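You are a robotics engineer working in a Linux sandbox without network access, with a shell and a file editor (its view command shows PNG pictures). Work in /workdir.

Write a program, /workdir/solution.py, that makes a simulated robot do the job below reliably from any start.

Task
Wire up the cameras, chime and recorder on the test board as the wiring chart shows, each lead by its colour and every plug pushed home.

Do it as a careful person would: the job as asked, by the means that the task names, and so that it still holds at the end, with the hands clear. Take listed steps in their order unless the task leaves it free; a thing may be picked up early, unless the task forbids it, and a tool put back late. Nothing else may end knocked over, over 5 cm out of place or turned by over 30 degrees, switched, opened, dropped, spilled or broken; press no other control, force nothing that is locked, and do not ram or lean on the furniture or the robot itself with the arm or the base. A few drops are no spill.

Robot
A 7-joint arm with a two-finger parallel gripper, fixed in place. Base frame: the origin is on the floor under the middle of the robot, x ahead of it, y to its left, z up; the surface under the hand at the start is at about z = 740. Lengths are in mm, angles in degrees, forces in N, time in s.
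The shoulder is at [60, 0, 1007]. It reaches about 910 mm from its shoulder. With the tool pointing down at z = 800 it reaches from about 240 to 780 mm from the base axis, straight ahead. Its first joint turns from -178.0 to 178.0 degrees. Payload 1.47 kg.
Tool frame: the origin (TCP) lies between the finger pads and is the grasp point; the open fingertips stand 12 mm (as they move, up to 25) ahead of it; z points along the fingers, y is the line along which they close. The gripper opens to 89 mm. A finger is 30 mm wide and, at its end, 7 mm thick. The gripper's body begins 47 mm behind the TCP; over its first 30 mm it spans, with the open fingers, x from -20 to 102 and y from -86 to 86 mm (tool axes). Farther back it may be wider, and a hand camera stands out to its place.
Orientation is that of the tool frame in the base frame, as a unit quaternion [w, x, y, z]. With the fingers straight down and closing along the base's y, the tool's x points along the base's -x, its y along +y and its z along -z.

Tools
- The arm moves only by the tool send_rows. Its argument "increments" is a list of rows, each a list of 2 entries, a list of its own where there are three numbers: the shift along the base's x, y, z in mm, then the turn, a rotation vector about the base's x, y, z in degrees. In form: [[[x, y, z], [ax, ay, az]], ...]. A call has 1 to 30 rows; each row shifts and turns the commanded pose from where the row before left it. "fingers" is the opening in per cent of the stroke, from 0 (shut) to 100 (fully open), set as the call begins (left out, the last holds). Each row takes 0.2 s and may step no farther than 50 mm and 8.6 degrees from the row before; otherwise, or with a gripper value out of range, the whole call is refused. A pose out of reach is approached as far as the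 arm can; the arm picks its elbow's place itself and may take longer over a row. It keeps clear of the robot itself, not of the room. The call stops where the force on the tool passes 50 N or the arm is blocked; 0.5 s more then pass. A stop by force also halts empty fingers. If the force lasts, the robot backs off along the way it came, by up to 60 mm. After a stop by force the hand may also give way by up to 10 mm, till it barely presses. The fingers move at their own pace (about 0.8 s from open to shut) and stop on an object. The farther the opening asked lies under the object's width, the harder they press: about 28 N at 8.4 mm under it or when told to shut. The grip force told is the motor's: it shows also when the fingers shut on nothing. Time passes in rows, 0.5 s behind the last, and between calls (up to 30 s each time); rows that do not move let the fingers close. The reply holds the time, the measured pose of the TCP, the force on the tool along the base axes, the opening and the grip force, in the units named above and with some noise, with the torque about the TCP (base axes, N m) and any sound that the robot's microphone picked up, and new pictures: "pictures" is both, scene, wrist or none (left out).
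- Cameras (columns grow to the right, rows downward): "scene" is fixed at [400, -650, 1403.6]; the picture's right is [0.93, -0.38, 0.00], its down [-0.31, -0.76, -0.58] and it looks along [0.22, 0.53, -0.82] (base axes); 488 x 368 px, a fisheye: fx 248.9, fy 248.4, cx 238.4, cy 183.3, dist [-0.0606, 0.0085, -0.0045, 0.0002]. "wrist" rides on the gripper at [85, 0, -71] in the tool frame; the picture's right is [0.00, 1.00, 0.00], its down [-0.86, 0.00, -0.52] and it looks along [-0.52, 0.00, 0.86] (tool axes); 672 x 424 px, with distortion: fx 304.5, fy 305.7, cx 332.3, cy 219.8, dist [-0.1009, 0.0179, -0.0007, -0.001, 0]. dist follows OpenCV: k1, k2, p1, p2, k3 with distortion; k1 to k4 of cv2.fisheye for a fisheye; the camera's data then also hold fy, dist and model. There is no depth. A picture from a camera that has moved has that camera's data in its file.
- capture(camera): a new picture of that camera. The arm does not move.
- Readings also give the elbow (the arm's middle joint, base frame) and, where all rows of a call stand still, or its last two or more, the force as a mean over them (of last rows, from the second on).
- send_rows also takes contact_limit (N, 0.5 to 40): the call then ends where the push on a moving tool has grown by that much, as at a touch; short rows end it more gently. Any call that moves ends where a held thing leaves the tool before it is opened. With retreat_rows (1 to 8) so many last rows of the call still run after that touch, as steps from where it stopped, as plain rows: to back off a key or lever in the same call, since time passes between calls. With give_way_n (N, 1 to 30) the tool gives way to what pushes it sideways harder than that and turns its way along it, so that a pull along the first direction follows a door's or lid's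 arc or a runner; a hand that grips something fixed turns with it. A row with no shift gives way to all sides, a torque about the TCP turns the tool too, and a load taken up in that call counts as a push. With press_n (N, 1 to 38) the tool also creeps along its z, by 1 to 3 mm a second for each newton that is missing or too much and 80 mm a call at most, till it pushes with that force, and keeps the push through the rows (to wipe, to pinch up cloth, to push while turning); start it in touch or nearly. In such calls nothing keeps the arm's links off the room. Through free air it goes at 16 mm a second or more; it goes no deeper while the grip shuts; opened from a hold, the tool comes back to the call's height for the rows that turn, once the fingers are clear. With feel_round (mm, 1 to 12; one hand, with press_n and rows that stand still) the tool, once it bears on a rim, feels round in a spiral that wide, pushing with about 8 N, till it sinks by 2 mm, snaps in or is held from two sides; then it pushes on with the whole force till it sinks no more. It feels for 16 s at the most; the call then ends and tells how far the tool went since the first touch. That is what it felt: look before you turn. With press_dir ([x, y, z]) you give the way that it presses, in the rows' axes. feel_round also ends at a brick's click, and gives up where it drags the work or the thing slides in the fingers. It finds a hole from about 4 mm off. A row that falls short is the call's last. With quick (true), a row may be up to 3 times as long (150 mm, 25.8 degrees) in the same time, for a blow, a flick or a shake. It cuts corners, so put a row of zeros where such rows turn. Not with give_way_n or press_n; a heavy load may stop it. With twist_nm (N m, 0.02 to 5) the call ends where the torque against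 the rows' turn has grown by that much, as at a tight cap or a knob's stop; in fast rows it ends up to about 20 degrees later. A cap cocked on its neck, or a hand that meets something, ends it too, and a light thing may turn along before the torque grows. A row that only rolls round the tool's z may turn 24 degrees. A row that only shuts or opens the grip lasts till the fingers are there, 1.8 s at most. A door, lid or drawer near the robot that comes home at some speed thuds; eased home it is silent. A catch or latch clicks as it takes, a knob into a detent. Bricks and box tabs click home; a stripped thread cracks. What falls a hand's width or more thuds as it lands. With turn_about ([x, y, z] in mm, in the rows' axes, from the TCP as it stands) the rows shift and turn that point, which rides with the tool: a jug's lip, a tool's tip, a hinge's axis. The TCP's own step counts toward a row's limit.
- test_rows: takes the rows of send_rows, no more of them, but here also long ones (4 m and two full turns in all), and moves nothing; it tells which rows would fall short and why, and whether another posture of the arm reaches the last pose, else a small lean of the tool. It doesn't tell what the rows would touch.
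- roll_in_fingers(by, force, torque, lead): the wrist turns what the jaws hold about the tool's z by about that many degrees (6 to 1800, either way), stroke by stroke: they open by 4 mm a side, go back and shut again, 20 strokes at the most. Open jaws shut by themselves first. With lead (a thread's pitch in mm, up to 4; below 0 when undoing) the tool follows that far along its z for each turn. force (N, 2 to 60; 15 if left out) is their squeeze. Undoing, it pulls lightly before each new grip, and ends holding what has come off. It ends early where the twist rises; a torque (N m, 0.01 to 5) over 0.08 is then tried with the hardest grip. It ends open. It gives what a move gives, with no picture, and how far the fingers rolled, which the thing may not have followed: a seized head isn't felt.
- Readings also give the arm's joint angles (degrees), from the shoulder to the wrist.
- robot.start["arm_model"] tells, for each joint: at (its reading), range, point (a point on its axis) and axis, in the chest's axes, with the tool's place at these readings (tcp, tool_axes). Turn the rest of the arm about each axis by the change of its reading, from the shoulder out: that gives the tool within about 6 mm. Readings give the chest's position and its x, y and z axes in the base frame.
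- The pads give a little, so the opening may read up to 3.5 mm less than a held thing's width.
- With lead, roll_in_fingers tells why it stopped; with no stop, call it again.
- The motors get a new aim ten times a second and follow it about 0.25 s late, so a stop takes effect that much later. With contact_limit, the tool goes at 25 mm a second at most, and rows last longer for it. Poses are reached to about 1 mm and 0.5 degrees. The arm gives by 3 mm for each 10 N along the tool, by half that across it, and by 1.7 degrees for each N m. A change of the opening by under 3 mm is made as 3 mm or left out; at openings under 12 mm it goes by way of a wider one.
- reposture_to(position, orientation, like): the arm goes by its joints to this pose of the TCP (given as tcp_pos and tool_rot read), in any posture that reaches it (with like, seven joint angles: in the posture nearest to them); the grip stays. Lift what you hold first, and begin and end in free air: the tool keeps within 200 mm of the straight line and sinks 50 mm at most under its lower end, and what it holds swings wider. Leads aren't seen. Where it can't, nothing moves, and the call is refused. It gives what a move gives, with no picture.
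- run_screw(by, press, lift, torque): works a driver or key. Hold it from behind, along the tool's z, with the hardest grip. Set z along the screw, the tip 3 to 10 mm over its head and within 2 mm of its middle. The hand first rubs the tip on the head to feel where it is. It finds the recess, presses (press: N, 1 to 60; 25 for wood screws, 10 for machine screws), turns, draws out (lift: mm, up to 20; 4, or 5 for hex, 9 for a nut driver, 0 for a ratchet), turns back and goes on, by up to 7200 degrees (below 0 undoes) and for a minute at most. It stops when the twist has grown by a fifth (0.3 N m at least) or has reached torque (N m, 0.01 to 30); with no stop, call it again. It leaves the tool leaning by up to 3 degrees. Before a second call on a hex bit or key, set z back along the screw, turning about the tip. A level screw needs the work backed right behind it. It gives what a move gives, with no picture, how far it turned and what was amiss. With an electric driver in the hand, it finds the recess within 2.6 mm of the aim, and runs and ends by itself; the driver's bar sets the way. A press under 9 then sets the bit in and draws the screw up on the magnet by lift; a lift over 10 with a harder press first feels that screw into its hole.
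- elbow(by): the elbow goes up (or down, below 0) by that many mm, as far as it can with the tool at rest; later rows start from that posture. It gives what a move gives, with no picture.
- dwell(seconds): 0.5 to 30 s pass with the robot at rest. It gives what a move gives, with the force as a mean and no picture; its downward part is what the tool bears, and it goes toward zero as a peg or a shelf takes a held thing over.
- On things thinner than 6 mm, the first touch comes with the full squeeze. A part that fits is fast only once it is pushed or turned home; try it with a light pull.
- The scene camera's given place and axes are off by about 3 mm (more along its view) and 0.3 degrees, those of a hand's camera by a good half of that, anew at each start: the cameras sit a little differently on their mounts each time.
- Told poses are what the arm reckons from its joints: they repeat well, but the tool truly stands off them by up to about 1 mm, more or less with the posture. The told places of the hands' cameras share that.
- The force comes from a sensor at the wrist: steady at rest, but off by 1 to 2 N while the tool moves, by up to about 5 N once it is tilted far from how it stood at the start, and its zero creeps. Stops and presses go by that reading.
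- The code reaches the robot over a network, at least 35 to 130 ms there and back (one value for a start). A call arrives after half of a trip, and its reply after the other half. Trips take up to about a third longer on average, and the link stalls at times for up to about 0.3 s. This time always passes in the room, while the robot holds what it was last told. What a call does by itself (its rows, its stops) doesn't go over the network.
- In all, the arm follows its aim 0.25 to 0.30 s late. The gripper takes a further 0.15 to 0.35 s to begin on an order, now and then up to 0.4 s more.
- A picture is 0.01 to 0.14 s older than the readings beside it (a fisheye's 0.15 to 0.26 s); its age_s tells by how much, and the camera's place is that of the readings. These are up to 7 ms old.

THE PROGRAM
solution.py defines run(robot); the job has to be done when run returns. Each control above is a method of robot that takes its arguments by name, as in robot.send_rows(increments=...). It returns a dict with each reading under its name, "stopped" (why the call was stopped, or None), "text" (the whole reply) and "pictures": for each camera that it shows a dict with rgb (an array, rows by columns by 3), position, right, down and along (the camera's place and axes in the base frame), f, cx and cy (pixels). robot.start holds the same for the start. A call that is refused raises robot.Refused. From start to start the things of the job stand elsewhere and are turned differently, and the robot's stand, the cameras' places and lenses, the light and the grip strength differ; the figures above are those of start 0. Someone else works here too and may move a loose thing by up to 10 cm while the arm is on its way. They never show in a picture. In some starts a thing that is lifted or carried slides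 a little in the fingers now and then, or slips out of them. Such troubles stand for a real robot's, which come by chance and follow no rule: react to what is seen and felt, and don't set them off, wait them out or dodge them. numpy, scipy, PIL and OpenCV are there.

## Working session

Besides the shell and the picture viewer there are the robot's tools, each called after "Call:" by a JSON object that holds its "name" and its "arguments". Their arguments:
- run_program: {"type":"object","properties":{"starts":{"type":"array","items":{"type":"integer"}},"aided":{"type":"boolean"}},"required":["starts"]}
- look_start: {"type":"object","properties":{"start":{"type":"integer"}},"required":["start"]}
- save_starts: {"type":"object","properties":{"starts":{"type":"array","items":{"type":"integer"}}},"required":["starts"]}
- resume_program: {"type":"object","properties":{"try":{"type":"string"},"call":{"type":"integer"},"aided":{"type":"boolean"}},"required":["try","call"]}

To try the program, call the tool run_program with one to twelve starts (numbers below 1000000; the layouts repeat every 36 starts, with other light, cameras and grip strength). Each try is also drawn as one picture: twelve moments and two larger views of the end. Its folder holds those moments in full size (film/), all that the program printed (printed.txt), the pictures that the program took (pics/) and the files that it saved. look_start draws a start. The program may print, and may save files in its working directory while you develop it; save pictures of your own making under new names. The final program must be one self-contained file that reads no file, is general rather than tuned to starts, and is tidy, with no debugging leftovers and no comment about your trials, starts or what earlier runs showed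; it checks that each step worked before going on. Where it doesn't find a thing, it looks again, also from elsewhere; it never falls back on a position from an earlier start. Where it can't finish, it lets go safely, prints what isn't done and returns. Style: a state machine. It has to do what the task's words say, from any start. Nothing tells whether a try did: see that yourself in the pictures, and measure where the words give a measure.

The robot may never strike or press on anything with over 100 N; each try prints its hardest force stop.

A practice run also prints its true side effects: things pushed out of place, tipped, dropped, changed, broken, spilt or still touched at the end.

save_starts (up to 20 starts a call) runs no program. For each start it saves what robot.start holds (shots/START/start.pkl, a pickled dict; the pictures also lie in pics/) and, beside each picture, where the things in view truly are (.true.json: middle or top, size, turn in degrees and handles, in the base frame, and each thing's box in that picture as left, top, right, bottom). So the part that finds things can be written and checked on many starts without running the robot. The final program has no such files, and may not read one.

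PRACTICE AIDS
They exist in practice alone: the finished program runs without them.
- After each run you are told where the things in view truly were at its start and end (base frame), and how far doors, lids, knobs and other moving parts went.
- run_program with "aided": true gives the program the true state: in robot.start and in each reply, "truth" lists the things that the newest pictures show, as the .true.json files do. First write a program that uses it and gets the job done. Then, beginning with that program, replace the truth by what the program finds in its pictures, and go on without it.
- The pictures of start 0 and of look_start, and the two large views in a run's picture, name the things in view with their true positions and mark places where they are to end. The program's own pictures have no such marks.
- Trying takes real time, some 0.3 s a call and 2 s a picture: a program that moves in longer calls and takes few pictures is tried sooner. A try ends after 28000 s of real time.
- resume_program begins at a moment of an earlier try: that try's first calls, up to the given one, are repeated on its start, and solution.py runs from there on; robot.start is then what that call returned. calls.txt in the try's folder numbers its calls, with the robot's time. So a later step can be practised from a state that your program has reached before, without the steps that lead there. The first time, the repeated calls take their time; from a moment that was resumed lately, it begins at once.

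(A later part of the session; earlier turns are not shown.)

Call:
{"name": "run_program", "arguments": {"starts": [800,801,802,803,804,805,806,807,808,809,810,811]}}

```text
start 800: the program ran to its end; ended at 508 s after 224 calls; force stops 0; side effects: none; picture: runs/051_start800/film.png
truly, at the start (base frame, mm): black lead middle [195.0, 566.0, 750.0]; black usb plug middle [131.0, 663.0, 752.0], turned 43.0 degrees; black small usb plug middle [102.0, 635.0, 752.0], turned 43.0 degrees; white lead middle [137.0, 511.0, 750.0]; white usb plug middle [73.0, 608.0, 752.0], turned 43.0 degrees; white small usb plug middle [44.0, 580.0, 752.0], turned 43.0 degrees; red lead middle [338.0, 357.0, 750.0]; red usb plug middle [274.0, 454.0, 752.0], turned 43.0 degrees; red round plug middle [245.0, 427.0, 753.0], turned 43.0 degrees; blue lead middle [539.0, 204.0, 751.0]; blue network plug middle [473.0, 302.0, 754.0], turned 43.0 degrees; blue network plug middle [444.0, 275.0, 754.0], turned 43.0 degrees; yellow lead middle [481.0, 149.0, 751.0]; yellow network plug middle [415.0, 247.0, 754.0], turned 43.0 degrees; yellow network plug middle [386.0, 220.0, 754.0], turned 43.0 degrees
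truly, at the end (base frame, mm): black lead middle [254.0, 552.0, 768.0]; black usb plug middle [364.0, 516.0, 786.0], turned -45.0 degrees; black small usb plug middle [193.0, 687.0, 786.0], turned -45.0 degrees; white lead middle [228.0, 497.0, 766.0]; white usb plug middle [338.0, 543.0, 786.0], turned -45.0 degrees; white small usb plug middle [267.0, 613.0, 786.0], turned -45.0 degrees; red lead middle [395.0, 378.0, 767.0]; red usb plug middle [391.0, 490.0, 786.0], turned -44.0 degrees; red round plug middle [448.0, 433.0, 786.0], turned -46.0 degrees; blue lead middle [561.0, 271.0, 765.0]; blue network plug middle [484.0, 401.0, 786.0], turned -44.0 degrees; blue network plug middle [642.0, 242.0, 786.0], turned -45.0 degrees; yellow lead middle [527.0, 254.0, 766.0]; yellow network plug middle [515.0, 370.0, 786.0], turned -45.0 degrees; yellow network plug middle [579.0, 306.0, 786.0], turned -45.0 degrees; test board middle [377.0, 433.0, 799.0], turned -45.0 degrees
truly, parts that move: light switch rocker turns from -7 (shut) to 7 (open) degrees: 7 at the start, 7 to 7 on the way, 7 at the end
All ten plugs are home.

start 801: the program ran to its end; ended at 516 s after 225 calls; force stops 0; side effects: none; picture: runs/051_start801/film.png
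truly, at the start (base frame, mm): black lead middle [272.0, 490.0, 750.0]; black usb plug middle [208.0, 587.0, 752.0], turned 43.0 degrees; black small usb plug middle [179.0, 560.0, 752.0], turned 43.0 degrees; white lead middle [213.0, 435.0, 750.0]; white usb plug middle [150.0, 533.0, 752.0], turned 43.0 degrees; white small usb plug middle [120.0, 505.0, 752.0], turned 43.0 degrees; red lead middle [412.0, 279.0, 750.0]; red usb plug middle [349.0, 377.0, 752.0], turned 43.0 degrees; red round plug middle [320.0, 350.0, 753.0], turned 43.0 degrees; blue lead middle [611.0, 124.0, 751.0]; blue network plug middle [546.0, 223.0, 754.0], turned 43.0 degrees; blue network plug middle [517.0, 196.0, 754.0], turned 43.0 degrees; yellow lead middle [552.0, 69.0, 751.0]; yellow network plug middle [488.0, 168.0, 754.0], turned 43.0 degrees; yellow network plug middle [458.0, 141.0, 754.0], turned 43.0 degrees
truly, at the end (base frame, mm): black lead middle [331.0, 475.0, 768.0]; black usb plug middle [442.0, 439.0, 786.0], turned -47.0 degrees; black small usb plug middle [271.0, 610.0, 786.0], turned -45.0 degrees; white lead middle [306.0, 419.0, 766.0]; white usb plug middle [416.0, 465.0, 786.0], turned -45.0 degrees; white small usb plug middle [345.0, 535.0, 786.0], turned -45.0 degrees; red lead middle [473.0, 299.0, 767.0]; red usb plug middle [469.0, 412.0, 786.0], turned -43.0 degrees; red round plug middle [525.0, 355.0, 786.0], turned -45.0 degrees; blue lead middle [638.0, 193.0, 765.0]; blue network plug middle [562.0, 323.0, 786.0], turned -44.0 degrees; blue network plug middle [720.0, 165.0, 786.0], turned -45.0 degrees; yellow lead middle [605.0, 177.0, 766.0]; yellow network plug middle [593.0, 292.0, 786.0], turned -45.0 degrees; yellow network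 plug middle [656.0, 229.0, 786.0], turned -45.0 degrees; test board middle [455.0, 356.0, 799.0], turned -45.0 degrees
truly, parts that move: light switch rocker turns from -7 (shut) to 7 (open) degrees: 7 at the start, 7 to 7 on the way, 7 at the end
All ten plugs are home.

start 802: the program ran to its end; ended at 510 s after 221 calls; force stops 0; side effects: none; picture: runs/051_start802/film.png
truly, at the start (base frame, mm): black lead middle [288.0, 510.0, 750.0]; black usb plug middle [222.0, 606.0, 752.0], turned 44.0 degrees; black small usb plug middle [194.0, 578.0, 752.0], turned 44.0 degrees; white lead middle [231.0, 454.0, 750.0]; white usb plug middle [165.0, 550.0, 752.0], turned 44.0 degrees; white small usb plug middle [137.0, 522.0, 752.0], turned 44.0 degrees; red lead middle [434.0, 302.0, 750.0]; red usb plug middle [368.0, 399.0, 752.0], turned 44.0 degrees; red round plug middle [339.0, 371.0, 753.0], turned 44.0 degrees; blue lead middle [636.0, 152.0, 751.0]; blue network plug middle [569.0, 249.0, 754.0], turned 44.0 degrees; blue network plug middle [540.0, 221.0, 754.0], turned 44.0 degrees; yellow lead middle [579.0, 96.0, 751.0]; yellow network plug middle [512.0, 194.0, 754.0], turned 44.0 degrees; yellow network plug middle [483.0, 166.0, 754.0], turned 44.0 degrees
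truly, at the end (base frame, mm): black lead middle [360.0, 513.0, 768.0]; black usb plug middle [473.0, 478.0, 786.0], turned -45.0 degrees; black small usb plug middle [302.0, 649.0, 786.0], turned -45.0 degrees; white lead middle [337.0, 458.0, 766.0]; white usb plug middle [447.0, 504.0, 786.0], turned -45.0 degrees; white small usb plug middle [376.0, 575.0, 786.0], turned -45.0 degrees; red lead middle [505.0, 339.0, 767.0]; red usb plug middle [500.0, 451.0, 786.0], turned -42.0 degrees; red round plug middle [556.0, 394.0, 786.0], turned -46.0 degrees; blue lead middle [669.0, 232.0, 765.0]; blue network plug middle [593.0, 362.0, 786.0], turned -45.0 degrees; blue network plug middle [751.0, 204.0, 786.0], turned -45.0 degrees; yellow lead middle [636.0, 215.0, 766.0]; yellow network plug middle [624.0, 331.0, 786.0], turned -45.0 degrees; yellow network plug middle [688.0, 268.0, 786.0], turned -45.0 degrees; test board middle [487.0, 395.0, 799.0], turned -45.0 degrees
All ten plugs are home.

start 803: the program ran to its end; ended at 530 s after 224 calls; force stops 0; side effects: none; picture: runs/051_start803/film.png
truly, at the start (base frame, mm): black lead middle [230.0, 527.0, 750.0]; black usb plug middle [164.0, 623.0, 752.0], turned 45.0 degrees; black small usb plug middle [135.0, 594.0, 752.0], turned 45.0 degrees; white lead middle [173.0, 471.0, 750.0]; white usb plug middle [107.0, 566.0, 752.0], turned 45.0 degrees; white small usb plug middle [78.0, 538.0, 752.0], turned 45.0 degrees; red lead middle [377.0, 321.0, 750.0]; red usb plug middle [311.0, 416.0, 752.0], turned 45.0 degrees; red round plug middle [282.0, 388.0, 753.0], turned 45.0 degrees; blue lead middle [580.0, 171.0, 751.0]; blue network plug middle [512.0,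 268.0, 754.0], turned 45.0 degrees; blue network plug middle [484.0, 240.0, 754.0], turned 45.0 degrees; yellow lead middle [523.0, 115.0, 751.0]; yellow network plug middle [455.0, 212.0, 754.0], turned 45.0 degrees; yellow network plug middle [427.0, 184.0, 754.0], turned 45.0 degrees; test board middle [408.0, 396.0, 799.0], turned -45.0 degrees
truly, at the end (base frame, mm): black lead middle [288.0, 518.0, 768.0]; black usb plug middle [399.0, 482.0, 786.0], turned -45.0 degrees; black small usb plug middle [228.0, 653.0, 786.0], turned -45.0 degrees; white lead middle [263.0, 462.0, 766.0]; white usb plug middle [373.0, 508.0, 786.0], turned -45.0 degrees; white small usb plug middle [302.0, 578.0, 786.0], turned -44.0 degrees; red lead middle [431.0, 343.0, 767.0]; red usb plug middle [425.0, 455.0, 786.0], turned -44.0 degrees; red round plug middle [482.0, 399.0, 786.0], turned -45.0 degrees; blue lead middle [595.0, 237.0, 765.0]; blue network plug middle [519.0, 366.0, 786.0], turned -45.0 degrees; blue network plug middle [677.0, 208.0, 786.0], turned -45.0 degrees; yellow lead middle [562.0, 219.0, 767.0]; yellow network plug middle [549.0, 335.0, 786.0], turned -45.0 degrees; yellow network plug middle [613.0, 272.0, 786.0], turned -45.0 degrees; test board middle [412.0, 399.0, 799.0], turned -45.0 degrees
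All ten plugs are home.

start 804: the program ran to its end; ended at 532 s after 232 calls; force stops 0; side effects: none; picture: runs/051_start804/film.png
truly, at the start (base frame, mm): black lead middle [307.0, 507.0, 750.0]; black usb plug middle [237.0, 600.0, 752.0], turned 47.0 degrees; black small usb plug middle [210.0, 571.0, 752.0], turned 47.0 degrees; white lead middle [252.0, 449.0, 750.0]; white usb plug middle [182.0, 542.0, 752.0], turned 47.0 degrees; white small usb plug middle [155.0, 513.0, 752.0], turned 47.0 degrees; red lead middle [460.0, 306.0, 750.0]; red usb plug middle [391.0, 399.0, 752.0], turned 47.0 degrees; red round plug middle [364.0, 370.0, 753.0], turned 47.0 degrees; blue lead middle [669.0, 164.0, 751.0]; blue network plug middle [598.0, 259.0, 754.0], turned 47.0 degrees; blue network plug middle [571.0, 229.0, 754.0], turned 47.0 degrees; yellow lead middle [614.0, 106.0, 751.0]; yellow network plug middle [543.0, 200.0, 754.0], turned 47.0 degrees; yellow network plug middle [516.0, 171.0, 754.0], turned 47.0 degrees; test board middle [489.0, 383.0, 799.0], turned -43.0 degrees
truly, at the end (base frame, mm): black lead middle [367.0, 509.0, 768.0]; black usb plug middle [478.0, 473.0, 786.0], turned -45.0 degrees; black small usb plug middle [307.0, 644.0, 786.0], turned -45.0 degrees; white lead middle [341.0, 454.0, 766.0]; white usb plug middle [452.0, 500.0, 786.0], turned -45.0 degrees; white small usb plug middle [381.0, 570.0, 786.0], turned -45.0 degrees; red lead middle [510.0, 335.0, 767.0]; red usb plug middle [504.0, 447.0, 786.0], turned -45.0 degrees; red round plug middle [562.0, 390.0, 786.0], turned -45.0 degrees; blue lead middle [675.0, 229.0, 765.0]; blue network plug middle [597.0, 358.0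, 786.0], turned -45.0 degrees; blue network plug middle [756.0, 200.0, 786.0], turned -45.0 degrees; yellow lead middle [642.0, 212.0, 766.0]; yellow network plug middle [629.0, 327.0, 786.0], turned -45.0 degrees; yellow network plug middle [692.0, 263.0, 786.0], turned -45.0 degrees; test board middle [491.0, 390.0, 799.0], turned -45.0 degrees
All ten plugs are home.

start 805: the program ran to its end; ended at 536 s after 228 calls; force stops 0; side effects: none; picture: runs/051_start805/film.png
truly, at the start (base frame, mm): black lead middle [305.0, 582.0, 750.0]; black usb plug middle [241.0, 679.0, 752.0], turned 43.0 degrees; black small usb plug middle [212.0, 651.0, 752.0], turned 43.0 degrees; white lead middle [247.0, 527.0, 750.0]; red lead middle [447.0, 373.0, 750.0]; red usb plug middle [383.0, 470.0, 752.0], turned 43.0 degrees; red round plug middle [354.0, 442.0, 753.0], turned 43.0 degrees; blue lead middle [647.0, 219.0, 751.0]; blue network plug middle [582.0, 317.0, 754.0], turned 43.0 degrees; blue network plug middle [553.0, 290.0, 754.0], turned 43.0 degrees; yellow lead middle [589.0, 164.0, 751.0]; yellow network plug middle [523.0, 263.0, 754.0], turned 43.0 degrees; yellow network plug middle [494.0, 235.0, 754.0], turned 43.0 degrees; test board middle [480.0, 447.0, 799.0], turned -47.0 degrees
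truly, at the end (base frame, mm): black lead middle [374.0, 576.0, 768.0]; black usb plug middle [483.0, 539.0, 786.0], turned -45.0 degrees; black small usb plug middle [312.0, 710.0, 786.0], turned -45.0 degrees; white lead middle [347.0, 519.0, 766.0]; white usb plug middle [457.0, 565.0, 786.0], turned -45.0 degrees; white small usb plug middle [386.0, 635.0, 786.0], turned -43.0 degrees; red lead middle [515.0, 401.0, 767.0]; red usb plug middle [509.0, 513.0, 786.0], turned -45.0 degrees; red round plug middle [566.0, 456.0, 786.0], turned -45.0 degrees; blue lead middle [679.0, 294.0, 765.0]; blue network plug middle [603.0, 424.0, 786.0], turned -45.0 degrees; blue network plug middle [761.0, 266.0, 786.0], turned -45.0 degrees; yellow lead middle [647.0, 277.0, 767.0]; yellow network plug middle [634.0, 393.0, 786.0], turned -45.0 degrees; yellow network plug middle [697.0, 329.0, 786.0], turned -45.0 degrees; test board middle [496.0, 456.0, 799.0], turned -45.0 degrees
All ten plugs are home.

start 806: the program ran to its end; ended at 519 s after 224 calls; force stops 0; side effects: none; picture: runs/051_start806/film.png
truly, at the start (base frame, mm): black lead middle [334.0, 476.0, 750.0]; black usb plug middle [270.0, 573.0, 752.0], turned 43.0 degrees; black small usb plug middle [241.0, 545.0, 752.0], turned 43.0 degrees; white lead middle [275.0, 421.0, 750.0]; white usb plug middle [211.0, 518.0, 752.0], turned 43.0 degrees; white small usb plug middle [182.0, 490.0, 752.0], turned 43.0 degrees; red lead middle [476.0, 266.0, 750.0]; red usb plug middle [412.0, 363.0, 752.0], turned 43.0 degrees; red round plug middle [382.0, 336.0, 753.0], turned 43.0 degrees; blue lead middle [676.0, 112.0, 751.0]; blue network plug middle [610.0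, 211.0, 754.0], turned 43.0 degrees; blue network plug middle [581.0, 183.0, 754.0], turned 43.0 degrees; yellow lead middle [617.0, 57.0, 751.0]; yellow network plug middle [552.0, 156.0, 754.0], turned 43.0 degrees; yellow network plug middle [523.0, 128.0, 754.0], turned 43.0 degrees; test board middle [508.0, 341.0, 799.0], turned -47.0 degrees
truly, at the end (base frame, mm): black lead middle [402.0, 471.0, 768.0]; black usb plug middle [515.0, 435.0, 786.0], turned -45.0 degrees; black small usb plug middle [344.0, 607.0, 786.0], turned -45.0 degrees; white lead middle [379.0, 416.0, 766.0]; white usb plug middle [489.0, 461.0, 786.0], turned -45.0 degrees; white small usb plug middle [419.0, 532.0, 786.0], turned -45.0 degrees; red lead middle [547.0, 296.0, 766.0]; red usb plug middle [542.0, 408.0, 786.0], turned -41.0 degrees; red round plug middle [599.0, 352.0, 786.0], turned -46.0 degrees; blue lead middle [712.0, 190.0, 765.0]; blue network plug middle [635.0, 320.0, 786.0], turned -45.0 degrees; blue network plug middle [794.0, 162.0, 786.0], turned -45.0 degrees; yellow lead middle [679.0, 174.0, 766.0]; yellow network plug middle [666.0, 289.0, 786.0], turned -45.0 degrees; yellow network plug middle [730.0, 225.0, 786.0], turned -45.0 degrees; test board middle [529.0, 353.0, 799.0], turned -45.0 degrees
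All ten plugs are home.

start 807: the program ran to its end; ended at 519 s after 225 calls; force stops 0; side effects: none; picture: runs/051_start807/film.png
truly, at the start (base frame, mm): black lead middle [208.0, 541.0, 750.0]; black usb plug middle [143.0, 637.0, 752.0], turned 44.0 degrees; black small usb plug middle [114.0, 609.0, 752.0], turned 44.0 degrees; white lead middle [150.0, 486.0, 750.0]; white usb plug middle [85.0, 582.0, 752.0], turned 44.0 degrees; red lead middle [351.0, 332.0, 750.0]; red usb plug middle [286.0, 428.0, 752.0], turned 44.0 degrees; red round plug middle [257.0, 401.0, 753.0], turned 44.0 degrees; blue lead middle [551.0, 179.0, 751.0]; blue network plug middle [486.0, 277.0, 754.0], turned 44.0 degrees; blue network plug middle [457.0, 249.0, 754.0], turned 44.0 degrees; yellow lead middle [493.0, 124.0, 751.0]; yellow network plug middle [428.0, 222.0, 754.0], turned 44.0 degrees; yellow network plug middle [399.0, 194.0, 754.0], turned 44.0 degrees; test board middle [383.0, 407.0, 799.0], turned -46.0 degrees; light switch rocker middle [378.0, 802.0, 1193.0], turned to 7.0 degrees (shut -7.0, open 7.0)
truly, at the end (base frame, mm): black lead middle [271.0, 533.0, 768.0]; black usb plug middle [383.0, 498.0, 786.0], turned -45.0 degrees; black small usb plug middle [212.0, 669.0, 786.0], turned -45.0 degrees; white lead middle [246.0, 478.0, 766.0]; white usb plug middle [357.0, 524.0, 786.0], turned -45.0 degrees; white small usb plug middle [286.0, 594.0, 786.0], turned -45.0 degrees; red lead middle [414.0, 359.0, 766.0]; red usb plug middle [409.0, 472.0, 786.0], turned -45.0 degrees; red round plug middle [466.0, 414.0, 786.0], turned -45.0 degrees; blue lead middle [579.0, 252.0, 765.0]; blue network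 plug middle [503.0, 382.0, 786.0], turned -45.0 degrees; blue network plug middle [661.0, 224.0, 786.0], turned -45.0 degrees; yellow lead middle [546.0, 236.0, 767.0]; yellow network plug middle [534.0, 351.0, 786.0], turned -45.0 degrees; yellow network plug middle [597.0, 287.0, 786.0], turned -45.0 degrees; test board middle [396.0, 415.0, 799.0], turned -45.0 degrees
truly, parts that move: light switch rocker turns from -7 (shut) to 7 (open) degrees: 7 at the start, 7 to 7 on the way, 7 at the end
All ten plugs are home.

start 808: the program ran to its end; ended at 511 s after 234 calls; force stops 0; side effects: none; picture: runs/051_start808/film.png
truly, at the start (base frame, mm): black lead middle [262.0, 618.0, 750.0]; black usb plug middle [198.0, 715.0, 752.0], turned 43.0 degrees; black small usb plug middle [169.0, 688.0, 752.0], turned 43.0 degrees; white lead middle [203.0, 563.0, 750.0]; white usb plug middle [140.0, 660.0, 752.0], turned 43.0 degrees; white small usb plug middle [111.0, 633.0, 752.0], turned 43.0 degrees; red lead middle [404.0, 408.0, 750.0]; red usb plug middle [340.0, 506.0, 752.0], turned 43.0 degrees; red round plug middle [311.0, 478.0, 753.0], turned 43.0 degrees; blue lead middle [603.0, 254.0, 751.0]; blue network plug middle [538.0, 353.0, 754.0], turned 43.0 degrees; blue network plug middle [509.0, 325.0, 754.0], turned 43.0 degrees; yellow lead middle [545.0, 199.0, 751.0]; yellow network plug middle [480.0, 298.0, 754.0], turned 43.0 degrees; yellow network plug middle [451.0, 271.0, 754.0], turned 43.0 degrees; test board middle [436.0, 483.0, 799.0], turned -47.0 degrees
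truly, at the end (base frame, mm): black lead middle [332.0, 615.0, 768.0]; black usb plug middle [442.0, 579.0, 786.0], turned -46.0 degrees; black small usb plug middle [272.0, 750.0, 786.0], turned -44.0 degrees; white lead middle [306.0, 560.0, 766.0]; white usb plug middle [416.0, 606.0, 786.0], turned -45.0 degrees; white small usb plug middle [346.0, 676.0, 786.0], turned -45.0 degrees; red lead middle [475.0, 439.0, 766.0]; red usb plug middle [469.0, 552.0, 786.0], turned -41.0 degrees; red round plug middle [526.0, 496.0, 786.0], turned -45.0 degrees; blue lead middle [639.0, 334.0, 765.0]; blue network plug middle [562.0, 463.0, 786.0], turned -44.0 degrees; blue network plug middle [720.0, 306.0, 786.0], turned -45.0 degrees; yellow lead middle [606.0, 317.0, 766.0]; yellow network plug middle [593.0, 433.0, 786.0], turned -45.0 degrees; yellow network plug middle [657.0, 369.0, 786.0], turned -45.0 degrees; test board middle [456.0, 496.0, 799.0], turned -45.0 degrees
All ten plugs are home.

start 809: the program ran to its end; ended at 540 s after 225 calls; force stops 0; side effects: none; picture: runs/051_start809/film.png
truly, at the start (base frame, mm): black lead middle [325.0, 535.0, 750.0]; black usb plug middle [259.0, 631.0, 752.0], turned 45.0 degrees; black small usb plug middle [231.0, 603.0, 752.0], turned 45.0 degrees; white lead middle [268.0, 479.0, 750.0]; white usb plug middle [202.0, 575.0, 752.0], turned 45.0 degrees; white small usb plug middle [174.0, 547.0, 752.0], turned 45.0 degrees; red lead middle [472.0, 329.0, 750.0]; red usb plug middle [406.0, 425.0, 752.0], turned 45.0 degrees; red round plug middle [378.0, 397.0, 753.0], turned 45.0 degrees; blue lead middle [676.0, 179.0, 751.0]; blue network plug middle [608.0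, 277.0, 754.0], turned 45.0 degrees; blue network plug middle [579.0, 249.0, 754.0], turned 45.0 degrees; yellow lead middle [618.0, 123.0, 751.0]; yellow network plug middle [551.0, 221.0, 754.0], turned 45.0 degrees; yellow network plug middle [522.0, 193.0, 754.0], turned 45.0 degrees
truly, at the end (base frame, mm): black lead middle [406.0, 544.0, 767.0]; black usb plug middle [514.0, 508.0, 786.0], turned -45.0 degrees; black small usb plug middle [343.0, 679.0, 786.0], turned -45.0 degrees; white lead middle [377.0, 489.0, 766.0]; white usb plug middle [487.0, 534.0, 786.0], turned -45.0 degrees; white small usb plug middle [417.0, 605.0, 786.0], turned -45.0 degrees; red lead middle [546.0, 368.0, 766.0]; red usb plug middle [540.0, 481.0, 786.0], turned -42.0 degrees; red round plug middle [597.0, 424.0, 785.0], turned -46.0 degrees; blue lead middle [710.0, 263.0, 765.0]; blue network plug middle [634.0, 393.0, 786.0], turned -45.0 degrees; blue network plug middle [791.0, 234.0, 786.0], turned -46.0 degrees; yellow lead middle [677.0, 246.0, 766.0]; yellow network plug middle [664.0, 361.0, 786.0], turned -45.0 degrees; yellow network plug middle [728.0, 298.0, 786.0], turned -45.0 degrees; test board middle [527.0, 425.0, 799.0], turned -45.0 degrees
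All ten plugs are home.

start 810: the program ran to its end; ended at 519 s after 225 calls; force stops 0; side effects: none; picture: runs/051_start810/film.png
truly, at the start (base frame, mm): black lead middle [228.0, 599.0, 750.0]; black usb plug middle [161.0, 694.0, 752.0], turned 45.0 degrees; black small usb plug middle [133.0, 666.0, 752.0], turned 45.0 degrees; white lead middle [171.0, 543.0, 750.0]; white usb plug middle [104.0, 638.0, 752.0], turned 45.0 degrees; white small usb plug middle [76.0, 610.0, 752.0], turned 45.0 degrees; red lead middle [375.0, 393.0, 750.0]; red usb plug middle [309.0, 488.0, 752.0], turned 45.0 degrees; red round plug middle [280.0, 460.0, 753.0], turned 45.0 degrees; blue lead middle [579.0, 244.0, 751.0]; blue network plug middle [511.0, 341.0, 754.0], turned 45.0 degrees; blue network plug middle [482.0, 313.0, 754.0], turned 45.0 degrees; yellow lead middle [522.0, 187.0, 751.0]; yellow network plug middle [454.0, 284.0, 754.0], turned 45.0 degrees; yellow network plug middle [425.0, 256.0, 754.0], turned 45.0 degrees
truly, at the end (base frame, mm): black lead middle [286.0, 590.0, 768.0]; black usb plug middle [397.0, 555.0, 786.0], turned -45.0 degrees; black small usb plug middle [226.0, 725.0, 786.0], turned -45.0 degrees; white lead middle [260.0, 535.0, 766.0]; white usb plug middle [371.0, 581.0, 786.0], turned -45.0 degrees; white small usb plug middle [300.0, 651.0, 786.0], turned -45.0 degrees; red lead middle [430.0, 415.0, 766.0]; red usb plug middle [423.0, 527.0, 786.0], turned -41.0 degrees; red round plug middle [480.0, 471.0, 786.0], turned -45.0 degrees; blue lead middle [593.0, 309.0, 765.0]; blue network plug middle [517.0, 439.0, 786.0], turned -44.0 degrees; blue network plug middle [675.0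, 281.0, 786.0], turned -45.0 degrees; yellow lead middle [560.0, 292.0, 766.0]; yellow network plug middle [547.0, 408.0, 786.0], turned -44.0 degrees; yellow network plug middle [611.0, 344.0, 786.0], turned -45.0 degrees; test board middle [410.0, 471.0, 799.0], turned -45.0 degrees
truly, parts that move: light switch rocker turns from -7 (shut) to 7 (open) degrees: 7 at the start, 7 to 7 on the way, 7 at the end
All ten plugs are home.

start 811: the program ran to its end; ended at 522 s after 226 calls; force stops 0; side effects: none; picture: runs/051_start811/film.png
truly, at the start (base frame, mm): black lead middle [224.0, 572.0, 750.0]; black usb plug middle [158.0, 667.0, 752.0], turned 45.0 degrees; black small usb plug middle [130.0, 639.0, 752.0], turned 44.0 degrees; white lead middle [167.0, 516.0, 750.0]; white usb plug middle [101.0, 611.0, 752.0], turned 45.0 degrees; white small usb plug middle [73.0, 583.0, 752.0], turned 44.0 degrees; red lead middle [371.0, 365.0, 750.0]; red usb plug middle [305.0, 461.0, 752.0], turned 45.0 degrees; red round plug middle [276.0, 433.0, 753.0], turned 45.0 degrees; blue lead middle [574.0, 215.0, 751.0]; blue network plug middle [506.0, 313.0, 754.0], turned 45.0 degrees; blue network plug middle [478.0, 285.0, 754.0], turned 44.0 degrees; yellow lead middle [517.0, 159.0, 751.0]; yellow network plug middle [449.0, 257.0, 754.0], turned 45.0 degrees; yellow network plug middle [421.0, 229.0, 754.0], turned 44.0 degrees
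truly, at the end (base frame, mm): black lead middle [297.0, 577.0, 768.0]; black usb plug middle [409.0, 542.0, 786.0], turned -46.0 degrees; black small usb plug middle [238.0, 713.0, 786.0], turned -45.0 degrees; white lead middle [273.0, 522.0, 766.0]; white usb plug middle [383.0, 568.0, 785.0], turned -45.0 degrees; white small usb plug middle [312.0, 639.0, 786.0], turned -45.0 degrees; red lead middle [441.0, 404.0, 766.0]; red usb plug middle [436.0, 516.0, 786.0], turned -45.0 degrees; red round plug middle [493.0, 459.0, 786.0], turned -45.0 degrees; blue lead middle [605.0, 295.0, 765.0]; blue network plug middle [529.0, 426.0, 786.0], turned -44.0 degrees; blue network plug middle [688.0, 268.0, 786.0], turned -45.0 degrees; yellow lead middle [573.0, 280.0, 767.0]; yellow network plug middle [560.0, 395.0, 786.0], turned -45.0 degrees; yellow network plug middle [624.0, 332.0, 786.0], turned -45.0 degrees; test board middle [423.0, 459.0, 799.0], turned -45.0 degrees
All ten plugs are home.
```

```bash
cd /workdir && cmp solution.py tmp/solution_051.py
```

```text
(no output)
```

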